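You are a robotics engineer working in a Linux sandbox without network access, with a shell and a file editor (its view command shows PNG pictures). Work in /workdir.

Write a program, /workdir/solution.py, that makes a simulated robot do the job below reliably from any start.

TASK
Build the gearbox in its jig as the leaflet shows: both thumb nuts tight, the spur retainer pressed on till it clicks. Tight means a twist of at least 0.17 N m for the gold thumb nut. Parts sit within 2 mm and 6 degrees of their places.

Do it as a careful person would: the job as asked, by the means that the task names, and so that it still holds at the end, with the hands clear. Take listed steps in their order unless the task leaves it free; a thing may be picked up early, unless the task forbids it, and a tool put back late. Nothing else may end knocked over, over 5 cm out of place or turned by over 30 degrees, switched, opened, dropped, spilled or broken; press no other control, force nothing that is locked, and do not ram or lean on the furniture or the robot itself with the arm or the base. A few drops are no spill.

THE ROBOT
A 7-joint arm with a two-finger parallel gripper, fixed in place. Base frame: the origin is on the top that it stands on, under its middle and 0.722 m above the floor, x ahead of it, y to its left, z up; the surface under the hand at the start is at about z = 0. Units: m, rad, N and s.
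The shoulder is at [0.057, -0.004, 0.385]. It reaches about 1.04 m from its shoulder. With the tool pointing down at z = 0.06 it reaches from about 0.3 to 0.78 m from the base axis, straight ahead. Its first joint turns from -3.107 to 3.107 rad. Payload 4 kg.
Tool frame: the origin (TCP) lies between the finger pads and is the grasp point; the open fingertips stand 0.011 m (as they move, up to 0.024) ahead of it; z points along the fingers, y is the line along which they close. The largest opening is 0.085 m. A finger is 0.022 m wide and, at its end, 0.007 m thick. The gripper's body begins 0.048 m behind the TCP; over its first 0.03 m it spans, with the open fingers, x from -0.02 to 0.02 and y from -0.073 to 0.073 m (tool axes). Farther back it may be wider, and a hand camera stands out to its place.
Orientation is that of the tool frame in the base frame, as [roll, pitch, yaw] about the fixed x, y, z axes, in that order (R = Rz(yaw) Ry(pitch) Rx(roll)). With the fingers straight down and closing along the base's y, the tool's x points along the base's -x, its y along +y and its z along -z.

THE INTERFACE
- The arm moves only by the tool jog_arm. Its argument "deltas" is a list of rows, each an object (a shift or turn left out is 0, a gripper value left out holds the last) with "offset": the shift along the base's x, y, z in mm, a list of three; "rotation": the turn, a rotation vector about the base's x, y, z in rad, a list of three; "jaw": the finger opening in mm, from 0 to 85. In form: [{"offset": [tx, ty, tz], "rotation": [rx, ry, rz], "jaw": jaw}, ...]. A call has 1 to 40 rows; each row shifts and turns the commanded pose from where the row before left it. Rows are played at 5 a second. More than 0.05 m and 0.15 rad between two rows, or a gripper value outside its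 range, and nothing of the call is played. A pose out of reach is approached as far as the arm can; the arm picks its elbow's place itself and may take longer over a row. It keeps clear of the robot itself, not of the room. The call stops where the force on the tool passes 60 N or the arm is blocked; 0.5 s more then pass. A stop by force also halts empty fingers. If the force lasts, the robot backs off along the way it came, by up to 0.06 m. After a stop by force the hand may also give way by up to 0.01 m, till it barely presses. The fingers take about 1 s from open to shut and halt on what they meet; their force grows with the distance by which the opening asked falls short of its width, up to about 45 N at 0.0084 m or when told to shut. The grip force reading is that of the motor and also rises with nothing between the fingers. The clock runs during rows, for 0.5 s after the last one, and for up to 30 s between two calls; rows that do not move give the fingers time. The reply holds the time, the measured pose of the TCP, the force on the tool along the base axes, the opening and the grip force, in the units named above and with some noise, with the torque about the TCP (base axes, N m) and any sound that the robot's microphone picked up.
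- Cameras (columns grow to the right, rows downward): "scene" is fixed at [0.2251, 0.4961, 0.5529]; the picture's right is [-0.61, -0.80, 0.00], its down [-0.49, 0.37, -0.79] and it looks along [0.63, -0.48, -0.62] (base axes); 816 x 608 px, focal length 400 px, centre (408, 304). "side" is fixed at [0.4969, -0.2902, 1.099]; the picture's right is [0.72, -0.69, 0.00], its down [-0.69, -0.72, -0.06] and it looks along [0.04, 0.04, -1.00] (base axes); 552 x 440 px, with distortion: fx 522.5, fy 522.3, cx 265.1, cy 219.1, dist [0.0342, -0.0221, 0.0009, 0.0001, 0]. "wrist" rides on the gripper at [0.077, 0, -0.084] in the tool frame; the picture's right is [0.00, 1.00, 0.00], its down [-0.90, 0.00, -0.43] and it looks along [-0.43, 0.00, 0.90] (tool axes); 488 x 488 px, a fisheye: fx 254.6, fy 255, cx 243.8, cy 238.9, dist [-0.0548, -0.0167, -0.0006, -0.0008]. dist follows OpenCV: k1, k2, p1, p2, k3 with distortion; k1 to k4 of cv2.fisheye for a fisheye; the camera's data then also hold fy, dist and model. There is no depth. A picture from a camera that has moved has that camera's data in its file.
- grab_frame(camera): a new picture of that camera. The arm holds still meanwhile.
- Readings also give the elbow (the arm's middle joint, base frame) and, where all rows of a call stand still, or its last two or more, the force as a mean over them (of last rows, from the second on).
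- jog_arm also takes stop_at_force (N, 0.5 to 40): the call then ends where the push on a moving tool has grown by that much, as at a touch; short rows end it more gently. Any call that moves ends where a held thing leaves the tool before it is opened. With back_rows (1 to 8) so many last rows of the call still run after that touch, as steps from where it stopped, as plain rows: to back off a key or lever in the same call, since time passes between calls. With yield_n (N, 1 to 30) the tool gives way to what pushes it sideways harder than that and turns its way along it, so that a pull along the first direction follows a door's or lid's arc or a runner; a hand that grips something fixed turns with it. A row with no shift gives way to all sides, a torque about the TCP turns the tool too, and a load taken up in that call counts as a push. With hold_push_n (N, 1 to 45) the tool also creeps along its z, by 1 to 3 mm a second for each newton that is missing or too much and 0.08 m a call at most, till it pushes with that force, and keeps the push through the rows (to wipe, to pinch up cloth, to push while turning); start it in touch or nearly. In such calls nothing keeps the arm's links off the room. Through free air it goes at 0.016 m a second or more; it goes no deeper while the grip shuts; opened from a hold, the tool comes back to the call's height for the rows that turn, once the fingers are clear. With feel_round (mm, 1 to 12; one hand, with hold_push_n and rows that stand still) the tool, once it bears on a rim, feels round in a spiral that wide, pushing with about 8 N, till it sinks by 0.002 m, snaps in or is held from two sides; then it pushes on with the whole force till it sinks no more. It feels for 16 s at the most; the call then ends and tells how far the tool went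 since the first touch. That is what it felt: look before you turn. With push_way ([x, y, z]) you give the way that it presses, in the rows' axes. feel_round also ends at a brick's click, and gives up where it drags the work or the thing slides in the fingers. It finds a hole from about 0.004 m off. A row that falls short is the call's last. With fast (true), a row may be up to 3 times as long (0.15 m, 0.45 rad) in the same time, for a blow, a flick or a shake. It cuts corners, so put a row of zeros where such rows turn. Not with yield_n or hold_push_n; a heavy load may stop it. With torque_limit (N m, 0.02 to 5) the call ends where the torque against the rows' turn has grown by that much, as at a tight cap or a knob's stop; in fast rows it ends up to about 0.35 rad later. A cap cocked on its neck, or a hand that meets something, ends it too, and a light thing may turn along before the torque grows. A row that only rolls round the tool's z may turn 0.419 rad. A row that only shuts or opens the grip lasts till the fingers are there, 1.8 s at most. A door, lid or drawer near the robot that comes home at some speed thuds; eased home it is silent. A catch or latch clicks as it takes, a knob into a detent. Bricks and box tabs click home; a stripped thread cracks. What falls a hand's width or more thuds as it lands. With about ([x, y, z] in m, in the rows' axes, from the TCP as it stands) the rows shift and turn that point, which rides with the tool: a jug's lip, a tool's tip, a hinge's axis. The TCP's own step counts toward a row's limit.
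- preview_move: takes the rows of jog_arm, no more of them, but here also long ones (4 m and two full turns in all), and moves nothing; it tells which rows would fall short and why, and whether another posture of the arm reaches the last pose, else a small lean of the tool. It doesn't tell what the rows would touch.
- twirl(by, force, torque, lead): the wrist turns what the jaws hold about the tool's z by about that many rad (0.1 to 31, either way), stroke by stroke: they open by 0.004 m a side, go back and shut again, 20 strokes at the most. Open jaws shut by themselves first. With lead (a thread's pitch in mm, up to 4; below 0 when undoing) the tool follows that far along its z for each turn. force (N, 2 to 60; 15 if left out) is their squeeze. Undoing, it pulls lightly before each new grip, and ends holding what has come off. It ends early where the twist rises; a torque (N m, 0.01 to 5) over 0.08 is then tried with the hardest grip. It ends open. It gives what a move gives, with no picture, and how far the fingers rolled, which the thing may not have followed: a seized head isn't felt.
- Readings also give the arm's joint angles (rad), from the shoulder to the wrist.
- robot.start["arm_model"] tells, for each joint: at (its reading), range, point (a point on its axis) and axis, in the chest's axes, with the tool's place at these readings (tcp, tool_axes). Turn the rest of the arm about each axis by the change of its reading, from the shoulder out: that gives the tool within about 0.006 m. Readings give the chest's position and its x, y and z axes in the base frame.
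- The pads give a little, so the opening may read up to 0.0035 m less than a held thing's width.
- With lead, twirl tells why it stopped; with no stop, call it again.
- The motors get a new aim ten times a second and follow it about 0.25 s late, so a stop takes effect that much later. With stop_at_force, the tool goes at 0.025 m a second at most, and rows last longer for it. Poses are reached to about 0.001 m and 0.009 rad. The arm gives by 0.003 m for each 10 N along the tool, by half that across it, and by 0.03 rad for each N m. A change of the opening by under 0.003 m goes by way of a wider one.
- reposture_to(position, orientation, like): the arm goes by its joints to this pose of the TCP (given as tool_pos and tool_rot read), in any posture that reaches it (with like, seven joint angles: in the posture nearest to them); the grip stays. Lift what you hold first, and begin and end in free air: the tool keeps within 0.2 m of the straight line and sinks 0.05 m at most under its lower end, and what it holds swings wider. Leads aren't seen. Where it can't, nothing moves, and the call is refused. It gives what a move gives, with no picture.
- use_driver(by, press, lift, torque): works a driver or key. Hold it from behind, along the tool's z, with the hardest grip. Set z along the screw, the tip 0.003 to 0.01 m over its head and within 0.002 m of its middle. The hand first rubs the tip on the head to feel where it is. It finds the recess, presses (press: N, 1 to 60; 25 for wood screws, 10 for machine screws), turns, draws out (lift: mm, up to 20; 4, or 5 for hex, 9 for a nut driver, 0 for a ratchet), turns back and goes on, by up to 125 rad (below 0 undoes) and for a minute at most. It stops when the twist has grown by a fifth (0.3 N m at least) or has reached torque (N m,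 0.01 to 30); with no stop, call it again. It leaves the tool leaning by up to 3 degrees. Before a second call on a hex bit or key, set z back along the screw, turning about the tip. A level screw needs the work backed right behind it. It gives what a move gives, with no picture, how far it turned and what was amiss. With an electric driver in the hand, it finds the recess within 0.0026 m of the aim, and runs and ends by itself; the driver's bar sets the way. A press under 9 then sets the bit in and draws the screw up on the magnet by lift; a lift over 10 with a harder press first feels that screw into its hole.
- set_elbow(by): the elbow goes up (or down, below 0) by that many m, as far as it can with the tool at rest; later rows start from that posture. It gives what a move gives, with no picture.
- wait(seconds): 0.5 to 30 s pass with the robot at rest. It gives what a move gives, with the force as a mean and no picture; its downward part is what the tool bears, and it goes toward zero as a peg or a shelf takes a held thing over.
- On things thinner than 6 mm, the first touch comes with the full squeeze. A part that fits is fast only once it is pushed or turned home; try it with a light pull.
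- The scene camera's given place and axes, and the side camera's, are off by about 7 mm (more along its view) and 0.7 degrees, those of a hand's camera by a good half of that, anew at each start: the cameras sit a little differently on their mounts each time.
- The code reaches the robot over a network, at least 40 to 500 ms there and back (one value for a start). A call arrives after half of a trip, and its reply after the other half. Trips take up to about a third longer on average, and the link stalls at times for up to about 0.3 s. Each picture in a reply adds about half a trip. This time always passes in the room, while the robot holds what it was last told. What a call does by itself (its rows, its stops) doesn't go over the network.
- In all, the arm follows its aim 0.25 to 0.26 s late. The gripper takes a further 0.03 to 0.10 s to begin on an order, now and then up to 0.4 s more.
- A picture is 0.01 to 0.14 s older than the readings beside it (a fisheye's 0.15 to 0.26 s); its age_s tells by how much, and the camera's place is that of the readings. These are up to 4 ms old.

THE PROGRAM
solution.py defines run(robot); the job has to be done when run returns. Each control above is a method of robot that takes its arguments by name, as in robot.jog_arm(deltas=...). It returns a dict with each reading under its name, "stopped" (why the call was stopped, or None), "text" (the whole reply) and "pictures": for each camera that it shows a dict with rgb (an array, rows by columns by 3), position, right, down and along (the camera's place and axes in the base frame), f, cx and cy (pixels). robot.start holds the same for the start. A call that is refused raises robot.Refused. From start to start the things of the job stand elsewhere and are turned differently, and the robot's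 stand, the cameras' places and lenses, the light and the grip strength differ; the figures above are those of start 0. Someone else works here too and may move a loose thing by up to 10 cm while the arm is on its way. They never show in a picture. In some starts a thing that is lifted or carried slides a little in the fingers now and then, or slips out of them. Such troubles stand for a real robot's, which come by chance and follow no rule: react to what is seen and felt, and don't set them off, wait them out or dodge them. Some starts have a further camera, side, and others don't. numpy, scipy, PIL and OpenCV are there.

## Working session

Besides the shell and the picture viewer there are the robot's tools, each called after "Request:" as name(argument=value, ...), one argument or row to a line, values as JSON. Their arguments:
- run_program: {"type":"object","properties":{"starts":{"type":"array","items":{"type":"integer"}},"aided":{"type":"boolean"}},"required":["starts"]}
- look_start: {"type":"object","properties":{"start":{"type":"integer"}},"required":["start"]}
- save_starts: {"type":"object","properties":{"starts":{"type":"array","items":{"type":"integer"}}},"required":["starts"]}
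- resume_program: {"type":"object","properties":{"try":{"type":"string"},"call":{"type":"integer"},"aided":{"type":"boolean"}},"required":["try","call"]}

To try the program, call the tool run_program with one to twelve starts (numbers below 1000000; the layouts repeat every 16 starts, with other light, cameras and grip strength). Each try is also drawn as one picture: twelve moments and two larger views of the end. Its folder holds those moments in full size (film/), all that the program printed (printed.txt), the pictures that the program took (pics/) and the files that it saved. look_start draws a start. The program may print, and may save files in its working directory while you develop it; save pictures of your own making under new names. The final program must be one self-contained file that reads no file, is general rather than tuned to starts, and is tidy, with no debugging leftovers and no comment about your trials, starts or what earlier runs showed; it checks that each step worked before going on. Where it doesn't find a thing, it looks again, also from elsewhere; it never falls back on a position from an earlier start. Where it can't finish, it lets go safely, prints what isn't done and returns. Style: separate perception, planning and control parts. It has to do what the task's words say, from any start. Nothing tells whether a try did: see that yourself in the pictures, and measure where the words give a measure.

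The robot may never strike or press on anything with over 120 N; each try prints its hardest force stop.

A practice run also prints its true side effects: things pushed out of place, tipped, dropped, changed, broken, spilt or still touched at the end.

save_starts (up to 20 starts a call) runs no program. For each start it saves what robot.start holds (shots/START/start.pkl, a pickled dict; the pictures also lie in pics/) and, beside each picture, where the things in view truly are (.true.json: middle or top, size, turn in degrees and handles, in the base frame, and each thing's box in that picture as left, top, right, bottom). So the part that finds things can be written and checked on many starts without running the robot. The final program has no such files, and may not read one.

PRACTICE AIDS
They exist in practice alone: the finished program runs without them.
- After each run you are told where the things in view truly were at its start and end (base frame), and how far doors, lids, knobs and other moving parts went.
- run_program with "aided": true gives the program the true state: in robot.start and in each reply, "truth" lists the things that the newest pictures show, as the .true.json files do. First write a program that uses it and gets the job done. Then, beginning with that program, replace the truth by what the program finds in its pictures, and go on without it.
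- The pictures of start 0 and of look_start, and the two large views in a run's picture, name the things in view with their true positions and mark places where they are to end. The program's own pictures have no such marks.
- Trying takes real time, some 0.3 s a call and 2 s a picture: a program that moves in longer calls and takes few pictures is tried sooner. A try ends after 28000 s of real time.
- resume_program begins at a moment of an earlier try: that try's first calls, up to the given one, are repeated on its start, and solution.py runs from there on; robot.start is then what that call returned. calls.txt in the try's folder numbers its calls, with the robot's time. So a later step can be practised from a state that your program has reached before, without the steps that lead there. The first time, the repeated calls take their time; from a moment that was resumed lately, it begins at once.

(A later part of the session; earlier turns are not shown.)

```bash
cd /workdir && cat src/m_plan.py src/n_grasp.py
```

```text
# ======================================================================================
# Planning: postures, clearances, routes and viewpoints
# ======================================================================================


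def posture(tool):
    """Joint angles that reach a tool pose with the elbow straight up, or None."""
    wrist = tool.p - HAND * tool.axis - SHOULDER
    span = norm(wrist)
    bend = (span ** 2 - UPPER_ARM ** 2 - FOREARM ** 2) / (2 * UPPER_ARM * FOREARM)
    if not np.cos(2.49) < bend < np.cos(0.14):
        return None
    base, elbow = bearing_of(wrist), np.arccos(bend)
    shoulder = np.arccos(wrist[2] / span) - np.arctan2(FOREARM * np.sin(elbow), UPPER_ARM + FOREARM * bend)
    rest = rot(-(shoulder + elbow) * Y) @ rot(-base * UP) @ tool.R
    swing = np.arctan(rest[1, 2] / (rest[0, 2] + 1e-12)) if abs(rest[1, 2]) > 0.02 else 0.0
    rest = rot(-swing * UP) @ rest
    pitch = np.arctan2(rest[0, 2], rest[2, 2])
    roll = wrap(np.pi - bearing_of((rot(-pitch * Y) @ rest)[:, 0]))
    joints = np.array([base, shoulder, 0, elbow, -swing, pitch, roll])
    return joints if abs(base) < 2.3 and abs(shoulder) < 2.1 and abs(pitch) < 1.9 and abs(roll) < 2.85 else None


def strain(joints):
    """How awkward a posture is: near a joint's end, stretched, or with the wrist swung sideways."""
    if abs(joints[4]) > 0.7 and joints[5] < -0.7:       # it would have to flip over to come upright
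        return np.inf
    return (ramp(abs(joints[6]), 2.2, 2.85) + ramp(joints[3], 0.55, 0.1) + ramp(joints[3], 2.38, 2.5)
            + ramp(abs(joints[4]), 0.5, 1.3) * (1 + 2 * ramp(abs(joints[5]), 0.6, 0.2)))


class Linkage:
    """Forward kinematics from the robot's own arm model."""

    def __init__(self, start):
        model, chest = start["arm_model"], np.array(start["chest position"])
        self.at, self.axes = np.array(model["at"]), np.array(model["axis"])
        self.points = (np.array(model["point"]) + chest) * 1000
        self.tool = Pose((np.array(model["tcp"]) + chest) * 1000, np.array(model["tool_axes"]).T)

    def place(self, joints):
        """The tool's pose and the elbow's position."""
        moved = Pose()
        for index, (turn, point) in enumerate(zip(rot(self.axes * (joints - self.at)[:, None]), self.points)):
            moved = moved @ Pose(point - turn @ point, turn)
            if index == 3:
                elbow = moved(point)
        return moved @ self.tool, elbow


def box_gaps(points, boxes):
    """For each box, the distance to the nearest of the points."""
    if not len(points):
        return np.full(len(boxes), np.inf)
    outside = np.maximum(boxes[:, :1] - points, points - boxes[:, 1:])
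    return np.sqrt((np.maximum(outside, 0) ** 2).sum(-1).min(1))


def lowest(tool, boxes):
    """For each box, the height of its lowest corner."""
    return tool.p[2] + (boxes * tool.R[2]).min(1).sum(1)


def segment_gap(points, start, end):
    """The distance from a line segment to the nearest of the points."""
    way = unit(end - start)
    along = np.clip((points - start) @ way, 0, norm(end - start))
    return norm(points - start - along[:, None] * way).min(initial=np.inf)


class Space:
    """What the hand must keep clear of: all below a floor, a cloud on the things, and poses that failed."""

    def __init__(self, cloud, floor=0.0, shunned=()):
        self.floor, self.shunned = floor, shunned
        self.points = joined([ROBOT_STAND, ROBOT_MARGIN, cloud]).astype(np.float32)
        self.tall = cloud[cloud[:, 2] > 80]

    def effort(self, tool):
        """The strain of reaching a pose; infinite where the arm can't or shouldn't."""
        joints = posture(tool)
        if joints is None or any(tool.is_near(other, 60, 0.25) for other in self.shunned):
            return np.inf
        elbow = SHOULDER + rot(joints[0] * UP) @ rot(joints[1] * Y) @ UP * UPPER_ARM
        return strain(joints) if self.forearm_room(tool, elbow) > 15 else np.inf

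    def gaps(self, tool, boxes, within=30.0):
        """Each box's distance from the things, counted up to `within`."""
        points = tool.local(self.points)
        near = ((points > boxes.min((0, 1)) - within) & (points < boxes.max((0, 1)) + within)).all(1)
        return np.minimum(box_gaps(points[near].astype(np.float32), boxes.astype(np.float32)), within)

    def room(self, tool, boxes):
        """The hand's distance from the things, or half that from the floor."""
        return min(self.gaps(tool, boxes).min(), (lowest(tool, boxes).min() - self.floor) / 2)

    def forearm_room(self, tool, elbow):
        return segment_gap(self.tall, tool.p - HAND * tool.axis, elbow) - 55


def stopovers(tool):
    """Poses higher up, more upright or nearer the robot by way of which a pose may be left or reached."""
    out, upright = at_height(tool.p - SHOULDER, 0), attitude(bearing_of(np.cross(UP, tool.R[:, 1])))
    righting = rotvec(upright @ tool.R.T)
    changes = [(rise, 0 * UP) for rise in (30, 70, 130, 220)] + [(100, -0.6 * UP), (100, 0.6 * UP)]
    changes += [(rise, share * righting) for rise, share in ((60, 0.25), (150, 0.5), (240, 0.75)) if norm(righting) > 0.5]
    return ([tool.shifted(-90 * tool.axis)] + [tool.turned(turn, tool.p).shifted(rise * UP) for rise, turn in changes]
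            + [Pose(at_height(SHOULDER + unit(out) * reach, z), upright)
               for reach, z in ((np.clip(norm(out), 330, 600), 170), (400, 330))])


def plan_route(linkage, space, joints, start, goal, boxes, margin=14.0):
    """The shortest chain of joint moves to the goal that keep clear and near their straight lines, or None."""
    margins = [min(margin, space.room(end, boxes) - 3) for end in (start, goal)]
    between = (joints[0] + posture(goal)[0]) / 2
    midway = Pose(at_height(SHOULDER + 400 * rot(between * UP) @ X, 330), attitude(between))
    poses = [start, goal] + [pose for pose in [*stopovers(start), midway, *stopovers(goal)[::-1]]
                             if space.effort(pose) < np.inf and space.room(pose, boxes) >= margin]
    angles = [joints] + [posture(pose) for pose in poses[1:]]

    @cache
    def is_clear(a, b):
        need = min([margins[end] for end in (a, b) if end < 2], default=margin)
        sweep, ends = abs(angles[b] - angles[a]) @ [800, 600, 300, 500, 200, 300, 100], (poses[a].p, poses[b].p)
        places = map(linkage.place, np.linspace(angles[a], angles[b], int(sweep / 30) + 3)[1:-1])
        return all(tool.p[2] > np.minimum(*ends)[2] - 35 and segment_gap(tool.p[None], *ends) < 180
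                   and space.room(tool, boxes) >= max(need, 1.0) and space.forearm_room(tool, elbow) > 10
                   for tool, elbow in places)

    @cache
    def length(a, b):
        return norm(poses[a].p - poses[b].p) + 60 * abs(angles[a] - angles[b]).max() + 40

    chains = [list(zip((0, *via), (*via, 1))) for count in range(4)
              for via in itertools.combinations(range(2, len(poses)), count)]
    for moves in sorted(chains, key=lambda moves: sum(length(*move) for move in moves)):
        if all(is_clear(*move) for move in moves):
            return [poses[end] for _, end in moves]
    return None


def cheapest(options, penalty):
    """The least of (cost, option) once `penalty(option)` is added to each cost."""
    least, best = np.inf, None
    for cost, option in sorted(options, key=lambda entry: entry[0]):
        if cost >= least:
            break
        cost += penalty(option)
        if cost < least:
            least, best = cost, option
    return least, best


def view_penalty(space, tool, target):
    effort = space.effort(tool)
    if effort == np.inf or space.room(tool, hand_boxes(OPEN, 20)) < 12:
        return np.inf
    return effort + 3 * (segment_gap(joined([space.tall, ROBOT_STAND]), tool(NOMINAL_MOUNT.p), target) < 15)


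def plan_view(space, target, distance, roll, side, slant, taken):
    """A clear tool pose whose camera sees the target slanting from a side, and not as the views `taken` do."""
    known = [unit(target - view.pose.p) for view in taken]
    wish = np.cos(slant) * UP + np.sin(slant) * rot(side * UP) @ X
    outward = bearing_of(target - SHOULDER)
    options = []
    for turn, lean in itertools.product(np.radians(np.arange(-150, 151, 30)), np.radians(np.arange(-45, 76, 15))):
        axes = attitude(outward + turn, lean)
        for off, stretch in itertools.product(np.radians([-30, -15, 0, 15]), (1.0, 1.25, 1.6)):
            ray = axes @ [np.sin(off), 0, np.cos(off)]
            cost = (4 * norm(ray + wish) + 0.7 * abs(lean) + abs(off + 0.26) + 3 * (stretch - 1)
                    + 0.25 * abs(turn - roll) + 10 * sum(max(0.45 - norm(ray - other), 0) for other in known))
            options.append((cost, Pose(target - ray * distance * stretch - axes @ NOMINAL_MOUNT.p, axes)))
    return cheapest(options, lambda tool: view_penalty(space, tool, target))[1]


# ======================================================================================
# Planning: grips and places
# ======================================================================================

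STANDOFF = 45.0                 # the straight last stretch to a grip
SEATED = 1.5                    # how far over its place a part may be felt to stop


@dataclass(frozen=True, eq=False)
class Grip:
    hold: Hold
    pose: Pose                  # of the tool in the part's frame

    @property
    def lean(self):
        return np.pi - self.pose.tilt

    @property
    def pinch(self):
        """The middle between the fingertips, in the tool frame."""
        return (tip_reach(self.hold.width) - 4) * UP


def closed_grip(hold, pose):
    """The grip once the pads, closing from a tool pose in the part's frame, have centred and squared the part."""
    if hold.loose:
        return Grip(hold, pose)
    pose = pose.turned(np.cross(pose.R[:, 1], unit(at_height(pose.R[:, 1], 0))), pose(Grip(hold, pose).pinch))
    return Grip(hold, pose.shifted(pose.local(hold.x * X)[1] * pose.R[:, 1]))


def contact_length(grip):
    """How much of the hold's line lies on a finger's pad."""
    hold = grip.hold
    x, _, z = grip.pose.local(np.arange(hold.low, hold.high, 0.25)[:, None] * UP + hold.x * X).T
    return 0.25 * np.sum((abs(x) < PAD_HALF_WIDTH) & (abs(z - tip_reach(hold.width) + 18) < 18))


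@lru_cache
def grips(kind):
    """All ways to take hold of a kind of part, as (cost, grip)."""
    found = []
    leans = np.radians(np.r_[-140:141:10, 45, 55, 65] if kind.is_round else np.r_[-60:61:10, 45, 55, 65])
    for hold_rank, hold in enumerate(kind.holds):
        boxes = hand_boxes(hold.opening, hold.width + 4)
        for (rank, tip), lean, offset, side in itertools.product(enumerate(hold.tips), leans, (0, -5, 5, -9, 9),
                                                                 spokes(hold.sides)):
            height = tip + PAD_HALF_WIDTH * abs(np.sin(lean)) + offset * np.sin(lean) + 2 * np.cos(lean)
            anchor = np.array([hold.x, 0, height if abs(lean) < 1.3 else (hold.low + hold.high) / 2])
            axes = attitude(bearing_of(side), lean)
            grip = Grip(hold, Pose(anchor - axes @ [offset, 0, tip_reach(hold.width) - 2], axes))
            contact = contact_length(grip)
            if contact >= 3.5 and box_gaps(grip.pose.local(kind.cloud), boxes).min() > 0.3:
                found.append((1.5 * hold_rank + 0.6 * rank + 2.5 * abs(lean) + 0.08 * abs(offset)
                              + 0.4 * max(hold.firm - contact, 0) + abs(side[1]), grip))
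    return found


def pinches(part):
    """Ways to pinch a part just as it lies, only to get it out of a tight spot, as (cost, grip)."""
    found, cloud = [], part.cloud
    tips = sorted({cloud[:, 2].min() + 1.5, max(part.middle[2] - 4, cloud[:, 2].min() + 1.5)})
    for way, lean, offset, tip in itertools.product(spokes(24), (0, -0.3, 0.3, -0.6, 0.6), (0, -7, 7), tips):
        tool = Pose(part.middle, attitude(bearing_of(part.pose.axis) + bearing_of(way), lean))
        tool = tool.shifted(offset * tool.R[:, 0])
        depth = (tool.p[2] - PAD_HALF_WIDTH * abs(np.sin(lean)) - tip) / np.cos(lean)
        x, y, z = tool.local(cloud).T
        if depth > 1.5 and (between := y[(abs(x) < PAD_HALF_WIDTH) & (z < depth)]).size:
            hold = Hold(np.ptp(between).round(), loose=True)
            tool = Pose(tool([0, between.min() + hold.width / 2, depth - tip_reach(hold.width)]), tool.R)
            if hold.opening < 75 and box_gaps(tool.local(cloud), hand_boxes(hold.opening)).min() > 1.5:
                found.append((hold.width / 10 + 2.5 * abs(lean) + 0.08 * abs(offset),
                              Grip(hold, part.pose.inverse() @ tool)))
    return found


def spins(pose, count=36):
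    """A pose turned about its own axis, beginning in the plane of its tilt or, if level, of the arm."""
    sideways = unit(np.cross(UP, pose.axis if 0.05 < pose.tilt < 3.09 else pose.p - SHOULDER))
    ahead = unit(np.cross(sideways, pose.axis))
    axes = np.c_[ahead, np.cross(pose.axis, ahead), pose.axis]
    return [Pose(pose.p, axes @ rot(bearing_of(way) * UP)) for way in spokes(count)]


def overturned(kind):
    return Pose(kind.height * UP, rot(np.pi * X))


def equals(kind, pose):
    """The poses in which a part takes up the same room."""
    return spins(pose) if kind.is_round else [pose]


def grip_penalty(space, tool, hold, way_out):
    """How tight it is for the hand to grip or let go at a pose, and to come and go along `way_out`."""
    boxes = hand_boxes(hold.opening, hold.width)
    if (lowest(tool, boxes) < HAND_CLEARANCES - 0.8).any():
        return np.inf
    penalty = max(space.effort(tool), space.effort(tool.shifted(STANDOFF * way_out))) + 8 * ramp(tool.tilt, 2.15, 1.6)
    for out in (0, 0.4 * STANDOFF, STANDOFF):
        if penalty < np.inf:
            spare = space.gaps(tool.shifted(out * way_out), boxes, 20.0) - HAND_CLEARANCES
            penalty += ramp(spare.min(), 12, 0) ** 2 if spare.min() >= 0 else np.inf
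    return penalty


def plan_handhold(space, poses, grip, tool, taking):
    """Of a part's possible poses, the easiest for taking or leaving it with a grip, as (cost, pose)."""
    def penalty(pose):
        hand = pose @ grip.pose
        return grip_penalty(space, hand if taking else hand.shifted(2.5 * UP), grip.hold, -hand.axis if taking else UP)

    return cheapest([(0.25 * tool.angle_to(pose @ grip.pose), pose) for pose in poses], penalty)


@dataclass(frozen=True)
class Transfer:
    part: Part
    grip: Grip
    source: Pose                # of the part
    goal: Pose
    building: bool = False      # the goal is in the gearbox


def plan_transfer(space, part, options, goals, tool):
    """The best way to take a part with one of the grips so that it can be left in one of the goal poses, or None."""
    sources, transfers = equals(part.kind, part.pose), {}
    if part.kind.reversible and part.pose.tilt > 1:
        sources += spins(part.pose @ overturned(part.kind))

    def penalty(grip):
        taking, source = plan_handhold(space, [part.pose] if grip.hold.loose else sources, grip, tool, True)
        if source is None:
            return np.inf
        leaving, goal = plan_handhold(space, goals, grip, source @ grip.pose, False)
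        transfers[grip] = Transfer(part, grip, source, goal)
        return 0.4 * (taking + leaving)

    return transfers.get(cheapest(options, penalty)[1]) if goals else None


def free_spots(bench, part, yaw=0.0, count=2):
    """Places on the bare table, within easy reach, where a part can be set down at a yaw."""
    spots, rim = bench.bare_table, Pose(R=rot(yaw * UP))(part.kind.widest.rim[0][::3])
    things = at_height(joined([bench.cloud(part), ROBOT_STAND]), 0)
    room = distances(spots[:, None] + np.r_[rim, rim / 3], np.unique(things.round(), axis=0)).min(1, initial=np.inf)
    cost = (4 * ramp(room, 70, 10) + 3 * ramp(abs(norm(spots - at_height(SHOULDER, 0)) - 450), 80, 200)
            + norm(spots - part.middle) / 500 + np.where(room > 8, 0, np.inf))
    found = []
    while len(found) < count and cost.min(initial=np.inf) < np.inf:
        found.append(spots[cost.argmin()])
        cost[norm(spots - found[-1]) < 80] = np.inf
    return found


def resting_places(bench, space, part):
    """Sets of poses for setting a part down: upright, then ever more tipped but so that it can be righted."""
    kind = part.kind
    if not kind.is_round:
        yield [level_pose(*spot, yaw) for yaw in map(bearing_of, spokes(12)) for spot in free_spots(bench, part, yaw)]
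        return
    spots = free_spots(bench, part, count=5 if part.pose.tilt > 1 else 2)
    handy = [pose for spot in spots for pose in spins(Pose(spot), 12)]
    yield handy
    for tilt in sorted(tilt for tilt in kind.rests if tilt < part.pose.tilt + 0.3 and part.pose.tilt > 1):
        lying = [resting(kind, spot, bearing_of(spot - SHOULDER) + bearing_of(way), tilt)
                 for spot in spots for way in spokes(4)]
        rightable = (other.pose for other in lying if plan_transfer(space, other, grips(kind), handy, other.pose))
        poses = [pose for found in itertools.islice(rightable, 8) for pose in spins(found, 12)]
        yield poses
        handy = handy + poses


def plan_move(bench, space_without, part, place, tool):
    """The next transfer for a part: into its place, else to where it is handier, else of a neighbour in its way."""
    if part.pose.tilt < 0.05:
        firm = [option for option in grips(part.kind) if suits_building(part.kind, option[1])]
        if transfer := plan_transfer(space_without(part), part, firm, equals(part.kind, place), tool):
            return replace(transfer, building=True)
    neighbours = [other for other in bench.neighbours(part, part.middle) if other not in bench.built]
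    for thing in [part] + sorted(neighbours, key=lambda other: distances(part.middle, other.cloud)):
        space = space_without(thing)
        for goals in resting_places(bench, space, thing):
            if transfer := plan_transfer(space, thing, grips(thing.kind), goals, tool):
                return transfer
        if transfer := plan_transfer(space, thing, pinches(thing), goals, tool):
            return transfer
    return None


def load_boxes(kind, grip):
    """A held part as boxes in the tool frame."""
    points = grip.pose.local(kind.cloud)
    cells = np.floor(points[:, 0] / 30 + 0.5) * 100 + np.floor(points[:, 2] / 30 + 0.5)
    return [[points[cells == cell].min(0), points[cells == cell].max(0)] for cell in np.unique(cells)]


def suits_building(kind, grip):
    """Whether a grip is upright and firm enough to put the part into its place with it."""
    return grip.lean <= (0.01 if kind is NUT else 0.72) and contact_length(grip) > grip.hold.firm - 9


def pressing_grip(kind, home, cloud):
    """Where to press on a part that is home, and how, with the fingers astride whatever stands out of it."""
    middle = kind.holds[0].x * X
    top = Pose(home(at_height(middle, kind.cloud[norm((kind.cloud - middle)[:, :2]) < 16, 2].max())))
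    standing_out = norm((cloud[cloud[:, 2] > top.p[2] - 1.5] - top.p)[:, :2])
    opening = 2 * standing_out[standing_out < 7].max(initial=-2.5) + 5
    return top, Grip(Hold(opening), Pose(tip_reach(opening) * UP, attitude(0)))


def is_in_place(part, place, proud):
    """Whether a part stands on its station, no higher than it may before it is fastened."""
    *aside, over = part.pose.p - place.p
    skew = part.pose.tilt if part.kind.is_round else part.pose.angle_to(place)
    return skew < 0.1 and norm(aside) < 3 and -2 < over < proud + SEATED
```

```bash
cd /workdir && cat src/p_arm.py src/r_scout.py
```

```text
# ======================================================================================
# Control: the arm
# ======================================================================================


class Trouble(Exception):
    """A step did not work out."""


class Unreachable(Trouble):
    """The arm can't get to a pose."""


class Dropped(Trouble):
    """The part is no longer between the fingers."""


class Arm:
    """Moves the robot and keeps its latest readings."""

    def __init__(self, robot):
        self.robot = robot
        self.linkage = Linkage(robot.start)
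        self.camera = Camera(robot.start["pictures"]["wrist"])
        self.read(robot.start)
        self.aim = self.came_from = self.tool
        self.held_width = 0.0
        self.heard_click = False
        self.shunned = []       # poses that did not work out

    def read(self, reply):
        self.reply = reply
        self.tool = Pose(np.array(reply["tool_pos"]) * 1000, Rotation.from_euler("xyz", reply["tool_rot"]).as_matrix())
        self.joints = np.array(reply["joint angles"])
        self.force = np.array(reply.get("mean force", reply["force"]))
        self.opening = reply["opening"] * 1000

    def call(self, control, aim=None, **arguments):
        """Runs a control of the robot that is meant to leave the commanded pose at `aim`."""
        self.came_from = self.tool
        try:
            self.read(getattr(self.robot, control)(**arguments))
        except self.robot.Refused as refusal:
            raise Unreachable(f"{control} was refused: {refusal}") from None
        self.heard_click |= any(sound in self.reply["text"] for sound in ("click", "snap"))
        cut_short = self.reply["stopped"] or "out of reach" in self.reply["text"]
        self.aim = self.tool if aim is None or cut_short else aim
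        if self.held_width and ("left the tool" in self.reply["text"] or self.opening < self.held_width / 2):
            self.held_width = 0.0
            raise Dropped("it slipped out of the fingers")

    def line(self, goal, step=20.0, rest=0, **options):
        """A straight move in rows of `step`, with `rest` still rows at its end."""
        shift, turn = goal.p - self.aim.p, rotvec(goal.R @ self.aim.R.T)
        count = int(np.clip(np.ceil(max(norm(shift) / step, norm(turn) / 0.1)), 1, 40 - rest))
        rows = [{"offset": (shift / count).tolist(), "rotation": (turn / count).tolist()}] * count
        self.call("jog_arm", goal, deltas=rows + [{}] * rest, **options)

    def shift(self, offset, **options):
        self.line(self.aim.shifted(offset), **options)

    def steer(self, goal, **options):
        """A straight move that makes up for the joints' present lag."""
        self.line(Pose(goal.p + self.aim.p - self.tool.p, goal.R @ self.tool.R.T @ self.aim.R), **options)

    def creep(self, goal, tolerance=0.45):
        """Closes in on a pose in shrinking steps; False if something is touched on the way."""
        start = self.tool.p - goal.p
        for gap in [gap for gap in (8, 3, 1) if gap < norm(start)] + [0] * 3:
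            self.steer(goal.shifted(gap * unit(start)), step=5, rest=1, stop_at_force=6)
            if self.reply["stopped"]:
                return False
            if self.tool.is_near(goal, tolerance, 0.008):
                break
        return True

    def touch(self, goal, force=3.0):
        """Goes slowly toward a pose until something is met."""
        self.steer(goal, step=1.2, stop_at_force=force)

    def press(self, force, seconds=2.0, **options):
        self.call("jog_arm", deltas=[{}] * round(5 * seconds), hold_push_n=force, push_way=[0, 0, -1], **options)

    def jaw(self, opening):
        self.held_width = 0.0
        if abs(opening - self.opening) > 1.5:
            self.call("jog_arm", self.aim, deltas=[{"jaw": float(np.clip(opening, 0, OPEN))}, {}])

    def grasp(self, hold):
        """Shuts the fingers; True if they meet something of the hold's width."""
        self.jaw(0)
        if (4 if hold.loose else hold.width - 4) < self.opening < hold.width + 2.5:
            self.held_width = min(self.opening, 8) if hold.loose else hold.width
        return bool(self.held_width)

    def swing(self, goal):
        """A move by the joints that ends with the elbow up."""
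        try:
            self.call("reposture_to", goal, position=(goal.p / 1000).tolist(), like=posture(goal).tolist(),
                      orientation=Rotation.from_matrix(goal.R).as_euler("xyz").tolist())
        except Unreachable:
            self.shunned.append(goal)
            raise
        if not self.tool.is_near(goal, 15, 0.1):
            self.shunned.append(goal)
            self.line(self.tool.shifted(40 * UP))
            raise Unreachable("the arm was held up on its way")

    def travel(self, goal, space, load=()):
        """Goes to a pose by a route that keeps the hand and its load clear."""
        boxes = np.array([*hand_boxes(self.opening), *load])
        route = posture(goal) is not None and plan_route(self.linkage, space, self.joints, self.tool, goal, boxes)
        if not route:
            self.shunned.append(goal)
            raise Unreachable("there is no clear way for the arm")
        for pose in route:
            self.swing(pose)

    def look(self):
        self.call("wait", self.aim, seconds=0.5)
        rgb = self.robot.grab_frame(camera="wrist")["pictures"]["wrist"]["rgb"]
        return View(self.camera, np.ascontiguousarray(rgb), self.tool, self.opening)


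# ======================================================================================
# Control: looking round
# ======================================================================================

SEARCH_ORDER = (COVER, SPUR, SLIPPER, BLUE_BEARING, RED_BEARING, RETAINER, NUT, DIFF, SHAFT, CASE, IDLER, PIN)
HIGH_SURVEY = ((0, 110), (270, 110), (270, -130), (0, -130), (-270, -130), (-270, 110))     # in the jig's frame
LOW_SURVEY = [(x * side, y) for y, side in ((140, 1), (-30, -1), (-200, 1)) for x in (-330, -110, 110, 330)]


class Scout:
    """Takes the hand camera to where it can see, and keeps the bench up to date."""

    def __init__(self, arm, bench):
        self.arm, self.bench = arm, bench
        self.floor = CEILING - 10       # the hand stays over what isn't mapped yet
        self.overview = []
        self.pairs, self.surveyed = [], []      # stereo pictures, and the places that they look at
        self.gearbox_views = []         # taken since the gearbox was last touched

    def space(self, without=None):
        return Space(self.bench.cloud(without), self.floor, self.arm.shunned)

    def view_from(self, pose):
        """The picture from a tool pose in a list, which is empty if the arm can't go there."""
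        try:
            self.arm.travel(pose, self.space())
        except Unreachable:
            return []
        return [self.arm.look()]

    def view(self, target, distance, side=0.0, slant=0.0, taken=()):
        for _ in range(5):
            pose = plan_view(self.space(), target, distance, self.arm.joints[6], side, slant, taken)
            if pose is None:
                break
            if views := self.view_from(pose):
                return views
        return []

    def map_bench(self):
        """Finds the jig, the tall things and the parts, and calibrates the camera."""
        bench = self.bench
        self.arm.line(Pose(at_height(self.arm.aim.p, 335), self.arm.aim.R), step=30)
        bench.jig = self.find_jig()
        self.map_heights([bench.jig([x, y, -JIG_HEIGHT]) for x, y in HIGH_SURVEY])
        self.floor = 50.0
        self.overview = [first for first, _ in self.pairs] + self.calibrate()
        bench.obstacles = find_obstacles(self.pairs)
        self.take_stock()
        self.floor = 0.0

    def find_jig(self):
        share, _, jig = spot_jig(self.arm.look())
        ahead = bearing_of(self.arm.tool.p - SHOULDER)
        bearings = sorted(np.radians([-80, -48, -16, 16, 48, 80]), key=lambda bearing: abs(bearing - ahead))
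        for reach, bearing in itertools.product((400, 540), bearings):
            if share > 0.7:
                break
            place = at_height(SHOULDER + rot(bearing * UP) @ X * reach, 335)
            for view in self.view_from(Pose(place, attitude(bearing, 0.2))):
                share, jig = max((share, jig), spot_jig(view)[::2], key=lambda found: found[0])
        if share < 0.45:
            raise Trouble("the jig was not found")
        return jig

    def map_heights(self, places):
        """Finds the tall things round some places from pairs of pictures."""
        for place in places:
            for first in self.view(place, 410):
                aside = first.tool.R[:, 1]
                self.arm.shift(aside * np.copysign(40, aside @ (first.tool.p - SHOULDER)))
                self.pairs.append((first, self.arm.look()))
        self.surveyed += places
        self.bench.obstacles = find_obstacles(self.pairs)

    def calibrate(self):
        """Fits the camera's mount to pictures of the jig's outline from several sides, and gives those pictures."""
        jig, traces = self.bench.jig, []
        for skew in (0.0, 0.7):
            for turn, height, side in ((-1.6, 180, 60), (-1.6, 85, 0), (0, 85, -30), (0, 180, -60),
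                                       (1.6, 85, 30), (1.6, 180, 0)):
                axes = attitude(bearing_of(jig.p - SHOULDER) + turn + skew)
                pose = Pose(jig.p + height * UP + axes @ [-55, side, 0], axes)
                if self.space().room(pose, hand_boxes(OPEN)) > 12:
                    for view in self.view_from(pose):
                        share, pixels, _ = spot_jig(view, jig)
                        traces += [(view, pixels)] * bool(share > 0.4)
            if len(traces) >= 5:
                mount, jig, misfit = calibrate(self.arm.camera, traces, jig)
                if misfit < 0.3:
                    self.arm.camera.remount(mount)
                    self.bench.jig = self.bench.gearbox = jig
                    return [view for view, _ in traces]
        raise Trouble("the camera could not be calibrated on the jig")

    def take_stock(self):
        bench, doubtful = self.bench, []
        mosaic = Mosaic(self.overview, bench.obstacles, bench.jig.p, 540)
        bench.fixtures = joined([bench.jig(JIG_CLOUD), find_rack(mosaic, self.overview, bench.jig)])
        for part in sorted(bench.parts, key=lambda part: SEARCH_ORDER.index(part.kind)):
            for sighting in bench.sightings(part, mosaic, self.overview)[:1]:
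                part.pose, part.score = sighting.pose, sighting.score
            if part.score < LIKELY or part.pose.tilt > 0.05 or part.kind.colour not in HUES:
                doubtful.append(part)
        for part in doubtful:
            self.search(part, thorough=False)
        things = joined([bench.fixtures, at_height(ROBOT_STAND / 3, 0), *(part.cloud for part in bench.others())])
        bench.bare_table = joined([find_bare_table(mosaic, things), [at_height(p.middle, 0) for p in bench.others()]])

    def inspect(self, part, guess):
        """Looks at a place from two or three sides; True if the part is there, which then has its pose."""
        target, distance = guess.middle, 130 + 0.8 * part.kind.radius
        inward = bearing_of(SHOULDER - target)
        if distances(target, self.surveyed) > 220:
            self.map_heights([target, target + 80 * rot(inward * UP) @ X])
        part.pose = guess.pose
        views = self.view(target, distance)
        for side in (inward + 0.9, inward - 1.2):
            views += self.view(target, distance, side, 0.6, views)
            if len(views) < 2:
                continue
            fit = self.bench.best_fit(part, guess, views, 10)
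            if fit.score > FAINT and norm((fit.middle - target)[:2]) > 8:
                fit = self.bench.best_fit(part, fit, views, 10)
            fit.score = min(fit.score, prominence(fit, views) + 0.05)
            if fit.score > CERTAIN or fit.score < 0.15:
                break
        if len(views) < 2 or fit.score < LIKELY:
            part.pose, part.score = None, 0.0
            return False
        part.pose, part.score = fit.pose, fit.score
        return True

    def sweeps(self, near, thorough):
        """Ever more pictures of the table: sets of views with the middle and half the size of what they cover."""
        jig = self.bench.jig
        if near is not None and thorough:
            yield self.view(near, 280) + self.view(near, 260, bearing_of(SHOULDER - near) + 1.2, 0.5), near, 240
        yield self.overview, jig.p, 540
        for distance, slant in ((250, 0.0), (300, 0.45))[:1 + thorough]:
            self.overview = [view for x, y in LOW_SURVEY
                             for view in self.view(jig([x, y, -JIG_HEIGHT]), distance, jig.yaw - 1.5, slant)]
            yield self.overview, jig.p, 540
        if thorough:
            places = [at_height(SHOULDER + 520 * rot(bearing * UP) @ X, 0) for bearing in np.linspace(-1.8, 1.8, 8)]
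            yield [view for place in places for view in self.view(place, 410)], SHOULDER, 850

    def search(self, part, thorough=True):
        """Looks for a part where it was last, then round there, then all over the table; True if found."""
        tried = [] if part.pose is None else [part.middle]
        if tried and part.misses < 3 and self.inspect(part, Part(part.kind, part.pose)):
            return True
        part.pose, part.misses = None, 0
        for views, middle, half in self.sweeps(tried[0] if tried else None, thorough):
            if not views:
                continue
            sightings = self.bench.sightings(part, Mosaic(views, self.bench.obstacles, middle, half), views)
            for guess in [fit for fit in sightings if all(norm(fit.middle - place) > 8 for place in tried)][:3]:
                tried.append(guess.middle)
                if self.inspect(part, guess):
                    return True
        return False

    def refit(self, part, views, reach, least=LIKELY):
        """Measures a part anew near its place; False, and no change, if it isn't seen there."""
        fit = fit_anew(part, views, reach, self.bench.neighbours(part, part.middle))
        if fit.score > least and part.pose.tilt < 0.05:
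            part.pose = fit.pose
        return fit.score > least

    def confirm(self, part):
        """Measures a part and its loose neighbours from where the hand is."""
        views = [self.arm.look()]
        for other in self.bench.neighbours(part, part.middle):
            if other not in self.bench.built and other.kind.colour in HUES:
                self.refit(other, views, 4)
        return self.refit(part, views, 6, 0.24)

    def view_gearbox(self, count):
        """Measures the gearbox, which is to have so many parts in it, from the side and from above."""
        target = self.bench.gearbox([0, 0, STEPS[count - 1].z])
        if norm(self.arm.tool.p - target) < 160:
            views = [self.arm.look()]
        else:
            views = self.view(target, 160, bearing_of(SHOULDER - target) + 0.9, 0.5)
        views += self.view(target, 150, taken=views)
        if not (views and self.bench.fit_gearbox(count, views)):
            raise Trouble("the gearbox does not look as it should")
        self.gearbox_views = views

    def measure_place(self, step):
        """Where exactly a step's part belongs."""
        if self.bench.built and not self.gearbox_views:
            self.view_gearbox(len(self.bench.built))
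        return self.bench.fit_place(step, self.gearbox_views)

    def check_seated(self, part):
        """Looks whether the part that was just put in has stayed there."""
        part.score, part.disturbed = 0.0, True
        self.view_gearbox(len(self.bench.built) + 1)
        if not self.refit(part, self.gearbox_views, 2, FAINT):
            raise Trouble("it is not seen in its place")
        part.score = CERTAIN
```

```bash
cd /workdir && cat src/t_fitter.py src/x_job.py; cat dev/hook.py dev/stress.py
```

```text
# ======================================================================================
# Control: handling the parts
# ======================================================================================

NUT_PITCH = 1.0
NUT_ROUNDS = [(20, 0.25)] * 2 + [(45, 0.25)] + [(45, 0.21)] * 4     # squeeze and torque; less torque if the pads slip
LIGHT_PUSH, RETAINER_PUSH = 9.0, 30.0


class Fitter:
    """Fetches the parts and builds them in."""

    def __init__(self, arm, bench, scout):
        self.arm, self.bench, self.scout = arm, bench, scout
        self.part = self.grip = None    # what is in the hand

    @property
    def held_pose(self):
        return self.arm.tool @ self.grip.pose.inverse()

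    def build_in(self, step):
        """Does one step of the leaflet, trying again where something goes wrong."""
        self.arm.shunned.clear()
        self.arm.heard_click = False
        patience = 8.0
        while patience > 0:
            part = self.choose(step.kind)
            try:
                if part.score < LIKELY and not self.scout.search(part):
                    patience, part.disturbed = patience - 3, True
                    raise Trouble("it was not found")
                if self.advance(part, step):
                    self.bench.built.append(part)
                    return
                patience -= 0.5
            except Trouble as trouble:
                print(f"{step.kind.name}: {trouble}")
                patience -= 0.3 if isinstance(trouble, Unreachable) else 1
                part.setbacks += 1
                self.empty_hand()
        raise Trouble(f"the {step.kind.name} could not be built in")

    def choose(self, kind):
        """The handiest loose part of a kind."""
        def bother(part):
            if part.pose is None:
                return 3000
            hemmed_in = distances(part.cloud, self.bench.cloud(part)).min() < 5
            return norm(part.middle - self.bench.jig.p) + 1000 * (hemmed_in + part.setbacks // 2)

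        return min((part for part in self.bench.parts if part.kind is kind and part not in self.bench.built),
                   key=lambda part: (not part.disturbed, bother(part)))

    def advance(self, part, step):
        """Works on a part; True if it is then built in, False if it has only been made handier."""
        place, over = self.scout.measure_place(step), np.inf
        if not is_in_place(part, place, step.proud):
            transfer = self.fetch(part, place)
            if not transfer.building:
                self.set_down([transfer.goal])
                return False
            over = self.seat(step, transfer.goal)
            self.scout.check_seated(part)
        home = Pose(at_height(part.pose.p, place.p[2]), place.R)
        if step.kind is NUT:
            self.tighten(part, home)
        if step.proud or over > SEATED:
            self.press_home(part, home)
        return True

    def fetch(self, wanted, place):
        """Picks up a part, or one that is in its way; gives the plan for it."""
        arm, scout = self.arm, self.scout
        for _ in range(4):
            transfer = plan_move(self.bench, scout.space, wanted, place, arm.tool)
            if transfer is None:
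                break
            part, hold, hand = transfer.part, transfer.grip.hold, transfer.source @ transfer.grip.pose
            part.pose = transfer.source
            arm.jaw(hold.opening)
            arm.travel(hand.shifted(-STANDOFF * hand.axis), scout.space())
            if not scout.confirm(part):
                part.score = 0.0
                scout.search(part)
                raise Trouble(f"the {part.kind.name} is not where it was seen")
            hand = part.pose @ transfer.grip.pose
            if grip_penalty(scout.space(part), hand, hold, -hand.axis) < np.inf:
                self.take(part, hold, hand)
                return transfer
        arm.shunned.clear()
        wanted.score = 0.0
        raise Trouble("there is no room to take hold of it")

    def take(self, part, hold, hand):
        arm, standoff = self.arm, self.arm.aim
        reached = arm.creep(hand) or arm.tool.is_near(hand, 1.5, 0.05)
        if not (reached and arm.grasp(hold)):
            part.score, part.disturbed, part.misses = 0.0, True, part.misses + 1
            arm.shunned += [] if reached else [hand]
            arm.jaw(hold.opening)
            arm.line(standoff)
            raise Trouble("the fingers did not get hold of it" if reached else "the hand met something on the way")
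        self.part, self.grip, part.misses = part, closed_grip(hold, part.pose.inverse() @ arm.tool), 0
        space, boxes = self.scout.space(part), np.array([*hand_boxes(hold.width), *load_boxes(part.kind, self.grip)])
        ways = [way for way in (UP, -hand.axis) if posture(hand.shifted(STANDOFF * way)) is not None]
        way = max(ways, key=lambda way: min(space.gaps(hand.shifted(STANDOFF * way), boxes).min(), 10))
        arm.shift(STANDOFF * way, step=12)

    def carry(self, goal, height):
        """Brings the held part to a height over a pose; False if a long part has swung far in the fingers."""
        arm, part, grip = self.arm, self.part, self.grip
        arm.travel((goal @ grip.pose).shifted(height * UP), self.scout.space(part), load_boxes(part.kind, grip))
        if part.kind.is_round:
            return True
        fit = fit_held(Part(part.kind, self.held_pose), arm.look(), arm.tool(grip.pinch))
        swing = fit.pose.angle_to(self.held_pose)
        if swing < 0.15:
            self.grip = Grip(grip.hold, fit.pose.inverse() @ arm.tool)
        return swing < 0.15

    def let_go(self):
        arm = self.arm
        self.part.pose, hold = self.held_pose, self.grip.hold
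        self.part = self.grip = None
        arm.jaw(hold.opening - 2)
        arm.shift(STANDOFF * UP, step=12)

    def set_down(self, goals):
        """Leaves the held part on the table in one of the poses."""
        arm, part = self.arm, self.part
        goal = plan_handhold(self.scout.space(part), goals, self.grip, arm.tool, False)[1] or goals[0]
        self.carry(goal, 35)
        arm.touch((goal @ self.grip.pose).shifted(-8 * UP))
        self.let_go()
        part.pose, part.score, part.disturbed = Pose(at_height(part.pose.p, goal.p[2]), goal.R), 0.0, False

    def put_aside(self):
        self.set_down(next(resting_places(self.bench, self.scout.space(self.part), self.part)) or [self.part.pose])

    def empty_hand(self):
        """After a trouble, sets down what is still held or notes where it fell."""
        for _ in range(4):
            if self.part is None or not self.arm.held_width:
                break
            try:
                self.put_aside()
            except Trouble as trouble:
                print(f"{self.part.kind.name}: {trouble}")
        if self.part is not None:
            part, came_from = self.part, self.arm.came_from.p - self.arm.tool.p
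            if self.arm.held_width:
                self.arm.touch(Pose(at_height(self.arm.tool.p, 0), self.arm.tool.R))
            self.let_go()
            part.pose = level_pose(*(part.pose.p + came_from / 2)[:2], 0, part.pose.yaw)
            part.score, part.disturbed = 0.0, True

    def seat(self, step, goal):
        """Puts the held part into its place and lets go; gives how far over its place it was felt to stop."""
        arm, part = self.arm, self.part
        entry = goal.shifted(step.entry * UP)
        if not self.carry(entry, 20):
            raise Trouble("it has swung in the fingers")
        hover, hand, self.scout.gearbox_views = arm.aim, goal @ self.grip.pose, []
        arm.creep(hand.shifted((step.entry + 5) * UP), 0.35)
        self.sink(hand, step.proud)
        *aside, over = arm.tool.p - hand.p
        missed_thread = step.kind is NUT and over < SEATED
        missed_boss = step.kind is PIN and norm(aside) > 3
        if missed_thread or missed_boss or over > step.guided:
            arm.line(Pose(at_height(arm.aim.p, hover.p[2]), arm.aim.R), step=5)
            if missed_thread:
                self.put_aside()
                part.pose, part.score = part.pose @ overturned(NUT), CERTAIN
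            raise Trouble("it is upside down" if missed_thread else "it did not go into its place")
        self.let_go()
        part.pose = goal.shifted(at_height(np.array(aside) / 2, step.proud * (over > SEATED)))
        return over

    def sink(self, hand, proud):
        """Lowers the held part, feeling for the way in where it catches more than `proud` of its place."""
        arm = self.arm
        arm.touch(hand.shifted(-3 * UP))
        for _ in range(3):
            caught_at = arm.tool.p[2]
            if caught_at - hand.p[2] < proud + SEATED:
                break
            arm.press(LIGHT_PUSH, feel_round=3)
            arm.shift(3 * UP)
            arm.touch(Pose(at_height(arm.tool.p, hand.p[2] - 3), arm.tool.R), 5)
            if arm.tool.p[2] > caught_at - 1.5:
                break

    def stand_over(self, part, home, grip, opening):
        """Brings the empty hand over a part; gives the tool pose of that grip once the part is home."""
        arm = self.arm
        pose = plan_handhold(self.scout.space(part), spins(home), grip, arm.tool, True)[1]
        if pose is None:
            raise Unreachable("there is no room for the hand over it")
        hand, self.scout.gearbox_views = pose @ grip.pose, []
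        arm.jaw(opening)
        if not arm.tool.is_near(hand.shifted(STANDOFF * UP), 15, 0.3):
            arm.travel(hand.shifted(STANDOFF * UP), self.scout.space())
        return hand

    def tighten(self, nut, home):
        """Spins a nut down its stud until it takes the full torque."""
        arm, grip = self.arm, min(grips(NUT), key=lambda option: option[0])[1]
        opening, nut.score = grip.hold.opening, 0.0
        hand = self.stand_over(nut, home, grip, opening)
        for squeeze, torque in NUT_ROUNDS:
            upright = rot(np.cross(arm.tool.axis, -UP)) @ arm.tool.R     # keeps the roll that the strokes left
            if not arm.creep(Pose(hand.p + 3 * UP, upright), 0.8):
                break
            arm.call("twirl", by=20, force=squeeze, torque=torque, lead=NUT_PITCH)
            if "stopped" in arm.reply["text"]:
                break
        outcome = arm.reply["text"]
        arm.jaw(opening)
        arm.shift(STANDOFF * UP, step=12)
        if "rose to the torque" not in outcome:
            raise Trouble("it did not come tight")

    def press_home(self, part, home):
        """Presses on a part with the fingertips and feels whether it stands at its right height."""
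        arm, (top, grip) = self.arm, pressing_grip(part.kind, home, self.bench.cloud(part))
        hand = self.stand_over(part, top, grip, grip.hold.width)
        arm.creep(hand.shifted(10 * UP), 1.0)
        arm.touch(hand.shifted(-4 * UP))
        arm.press(RETAINER_PUSH if part.kind is RETAINER else LIGHT_PUSH)
        if arm.tool.p[2] - hand.p[2] > SEATED:
            arm.press(2 * LIGHT_PUSH, feel_round=2)
        over = arm.tool.p[2] - hand.p[2]
        arm.shift(STANDOFF * UP, step=12)
        part.pose, part.score = home.shifted(over * UP), CERTAIN * (over > -SEATED - 1)
        if over > SEATED or not part.score:
            raise Trouble("it does not stand at its right height")
        if part.kind is RETAINER and not arm.heard_click:
            raise Trouble("it did not click")


# ======================================================================================
# The job
# ======================================================================================


def run(robot):
    arm, bench = Arm(robot), Bench(step.kind for step in STEPS)
    scout = Scout(arm, bench)
    fitter = Fitter(arm, bench, scout)
    try:
        scout.map_bench()
        for step in STEPS:
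            fitter.build_in(step)
        print("The gearbox is built.")
    except Trouble as trouble:
        missing = ", ".join(step.kind.name for step in STEPS[len(bench.built):])
        print(f"Stopped because {trouble}. Not built in: {missing}.")
    with suppress(Trouble):
        arm.shift(60 * UP)


# ---- dev hook ----
import pickle, time, sys, traceback, functools
np.set_printoptions(precision=1,suppress=True,linewidth=200)
cv2.setNumThreads(1)
class D: f=None; arm=None; truth=[]; n=0; bench=None; pk=None; fitter=None; last=None
def L(*a):
    if D.f is None: D.f=open('log.txt','w')
    print('%6.1f'%(D.arm.reply['t'] if D.arm else 0),*a,file=D.f,flush=True)
def PK(o):
    if D.pk is None: D.pk=open('shots.pkl','wb')
    pickle.dump(o,D.pk); D.pk.flush()
def err(part):
    if part.pose is None: return 'none'
    c=part.pose(part.kind.height/2*UP); T=[t for t in D.truth or [] if t['name']==part.kind.name and 'centre' in t]
    s='%s s%.2f at %s tilt %.0f'%(part.kind.name,part.score,c,np.degrees(part.pose.tilt))
    if not T: return s
    t=min(T,key=lambda t:norm(np.array(t['centre'])*1000-c))
    return s+' ERR %s ttilt %s'%(c-np.array(t['centre'])*1000,t['tilt'])+('' if part.kind.is_round else ' dyaw %.1f'%np.degrees(wrap(part.pose.yaw-np.radians(t['yaw']))))
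def state():
    b=D.bench; f=D.fitter
    return dict(parts=[(p.kind.name,None if p.pose is None else (p.pose.p,p.pose.R),p.score,p.disturbed) for p in b.parts],built=[b.parts.index(p) for p in b.built],
        held=None if f.part is None else (b.parts.index(f.part),f.part.kind.holds.index(f.grip.hold),f.grip.pose.p,f.grip.pose.R))
def around(cls,name,after=None,before=None):
    g=globals(); old=g[name] if cls is None else getattr(cls,name)
    def new(*a,**k):
        if before: before(*a,**k)
        r=old(*a,**k)
        if after: after(r,*a,**k)
        return r
    if cls is None: g[name]=new
    else: setattr(cls,name,new)
STD=('t:','tool_','force:','torque:','opening','grip_f','joint','elbow','chest','mean force')
class Spy:
    def __init__(s,r): s._r=r; s.start=r.start; s.Refused=r.Refused; s.calls=0
    def __getattr__(s,n):
        def f(**k):
            s.calls+=1
            try: r=getattr(s._r,n)(**k)
            except s._r.Refused as e: L('  REFUSED',n,k.get('position'),str(e)[:150]); raise
            if n=='grab_frame': D.truth=r.get('truth')
            else:
                x=[l for l in r['text'].split('\n') if l and not l.startswith(STD) and 'changed by as much' not in l]
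                if x: L('  >>',n,' / '.join(x).replace('; the commanded pose is now the measured one','')[:260],'F',r['force'],*(['q7 %.2f->%.2f'%(D.arm.joints[6],r['joint angles'][6]),'moved',np.array(r['tool_pos'])*1000-D.arm.tool.p,r['stopped']] if n=='twirl' else []))
                watch(n,r)
                if r['t']>LIMIT and not D.over: D.over=True; raise TimeoutError
            return r
        return f
LIMIT=2400; D.over=False; D.rel=None
def watch(n,r):
    f=D.fitter
    if f is None or f.part is None or not r.get('truth'): D.rel=None; return
    tool=Pose(np.array(r["tool_pos"])*1000,Rotation.from_euler("xyz",r["tool_rot"]).as_matrix())
    T=[t for t in r['truth'] if t['name']==f.part.kind.name and 'centre' in t]
    if not T: return
    t=min(T,key=lambda t:norm(np.array(t['centre'])*1000-tool.p)); rel=tool.local(np.array(t['centre'])*1000)
    if D.rel is None: D.rel=f.grip.pose.local(f.part.kind.height/2*UP)
    if norm(rel-D.rel)>1.6: L('  SLID',n,'t %.1f'%r['t'],rel-D.rel,'tilt',t['tilt'],'open %.1f'%(r['opening']*1000)); D.rel=rel
def _look(v,arm):
    tag='<'.join(f.name for f in traceback.extract_stack()[::-1] if f.name not in('new','_look','view_from','view','<listcomp>'))[:40]
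    PK(dict(n=D.n,png=cv2.imencode('.png',v.rgb)[1],tag=tag,p=v.tool.p,R=v.tool.R,opening=v.opening,truth=D.truth,t=arm.reply['t'],state=state(),call=arm.robot.calls)); v.n=D.n; D.n+=1
around(Arm,'look',_look)
def _init(r,f,arm,bench,scout): D.arm,D.bench,D.fitter=arm,bench,f; PK(dict(pic=arm.robot.start['pictures']['wrist'],start={k:v for k,v in arm.robot.start.items() if k!='pictures'}))
around(Fitter,'__init__',_init)
def _map(r,s):
    b=s.bench; m=s.arm.camera.mount; PK(dict(mount=(m.p,m.R),jig=(b.jig.p,b.jig.R),ob=b.obstacles,fx=b.fixtures,bare=b.bare_table)); L('mapped jig',b.jig.p,np.degrees(b.jig.yaw).round(1),'bare',len(b.bare_table),'cpu %.0f'%time.process_time())
around(Scout,'map_bench',_map); around(Scout,'take_stock',None,lambda s:_map(0,s))
around(Scout,'inspect',lambda r,s,p,g:L(' inspect #%d'%(D.n-1),p.kind.name,r,'guess',g.middle,'%.2f'%g.score,'|',err(D.last) if D.last else ''))
around(Bench,'best_fit',lambda r,*a:setattr(D,'last',r))
around(None,'fit_anew',lambda r,*a:setattr(D,'lvl',r))
around(Scout,'refit',lambda r,s,p,v,reach,*a:L('  refit #%d'%(D.n-1),sys._getframe(2).f_code.co_name,r,err(D.lvl)) if reach!=4 else 0)
around(None,'fit_level',lambda r,*a:setattr(D,'fl',r))
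around(Bench,'fit_gearbox',lambda r,b,n,v:L('  gearbox #%d'%(D.n-1),r,len(v),'s%.2f'%D.fl.score,'play',b.jig.local(D.fl.pose.p)[:2],err(Part(CASE,D.fl.pose)).split('tilt 0',1)[-1]))
around(Bench,'fit_place',lambda r,b,s,v:norm(r.p-b.place_of(s).p)<.6 or L('  place shift',r.p-b.place_of(s).p))
around(None,'fit_held',lambda r,p,v,*a:L('  held #%d'%v.n,'swing %.0f'%np.degrees(r.pose.angle_to(p.pose)),'s%.2f'%r.score,err(r).split('ERR')[-1]))
around(Fitter,'build_in',None,lambda f,s:L('=====',STEPS.index(s),s.kind.name,'call',f.arm.robot.calls,'cpu %.0f'%time.process_time()))
around(None,'plan_move',lambda r,b,s,p,*a:r and L(' plan','' if r.part is p else 'OTHER '+r.part.kind.name,'direct',r.building,'w',r.grip.hold.width,'lean %.0f'%np.degrees(r.grip.lean),'tip %.1f'%lowest(r.grip.pose,hand_boxes(r.grip.hold.width))[0],'q',posture(r.source@r.grip.pose)))
around(Arm,'creep',lambda r,a,g,*x:r and norm(a.tool.p-g.p)<1 or L('  creep',r,a.tool.p-g.p,'F',a.force))
around(Arm,'touch',lambda r,a,g,*x:L('  touch',a.tool.p-g.p,'F',a.force))
around(Arm,'press',lambda r,a,f,*x,**k:L('  press',f,k,a.tool.p,'F',a.force,'open %.1f'%a.opening))
around(Arm,'grasp',lambda r,a,w:L('  grasp',r,w,'%.1f'%a.opening,a.reply['grip_force'],'F',a.force))
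_print=print
def print(*a,**k):
    _print(*a,**k)
    if 'file' not in k: L('!!',*a)
_run=run
def run(robot):
    try: _run(Spy(robot))
    except TimeoutError: L('!! LIMIT')
    except Exception: L(traceback.format_exc()); raise
    finally: L('end cpu %.0f'%time.process_time())


# ---- stress harness: lets parts fall on the way, to practise the recovery ----
_carry=Fitter.carry; D.dropped=set(); D.rng=None; PDROP=0.3
def carry(self,goal,height):
    arm=self.arm; k=len(self.bench.built)
    if D.rng is None: D.rng=np.random.default_rng(int(abs(arm.camera.focal[0])*1000))
    if height==20 and k not in D.dropped:
        D.dropped.add(k)
        if D.rng.random()<PDROP:
            end=(goal@self.grip.pose).shifted(height*UP); frac=D.rng.uniform(.15,1.0); way=(end.p-arm.aim.p)*frac; way[2]=max(end.p[2]-arm.aim.p[2],0)
            boxes=np.array([*hand_boxes(arm.opening+12),*load_boxes(self.part.kind,self.grip)]); sp=self.scout.space(self.part)
            P=[arm.aim.shifted(at_height(way*f,way[2])) for f in np.linspace(0,1,12)]
            if all(posture(p) is not None and sp.room(p,boxes)>6 for p in P):
                arm.shift(way[2]*UP); n=max(int(norm(way[:2])/22),3); rows=[{'offset':(at_height(way,0)/n).tolist()} for i in range(n)]
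                rows[-1]['jaw']=float(min(arm.opening+12,85)); arm.held_width=0.0
                arm.call('jog_arm',None,deltas=rows); L('!! FORCED DROP',self.part.kind.name,'at',self.bench.jig.local(self.held_pose.p))
                raise Dropped('forced')
    return _carry(self,goal,height)
Fitter.carry=carry
```

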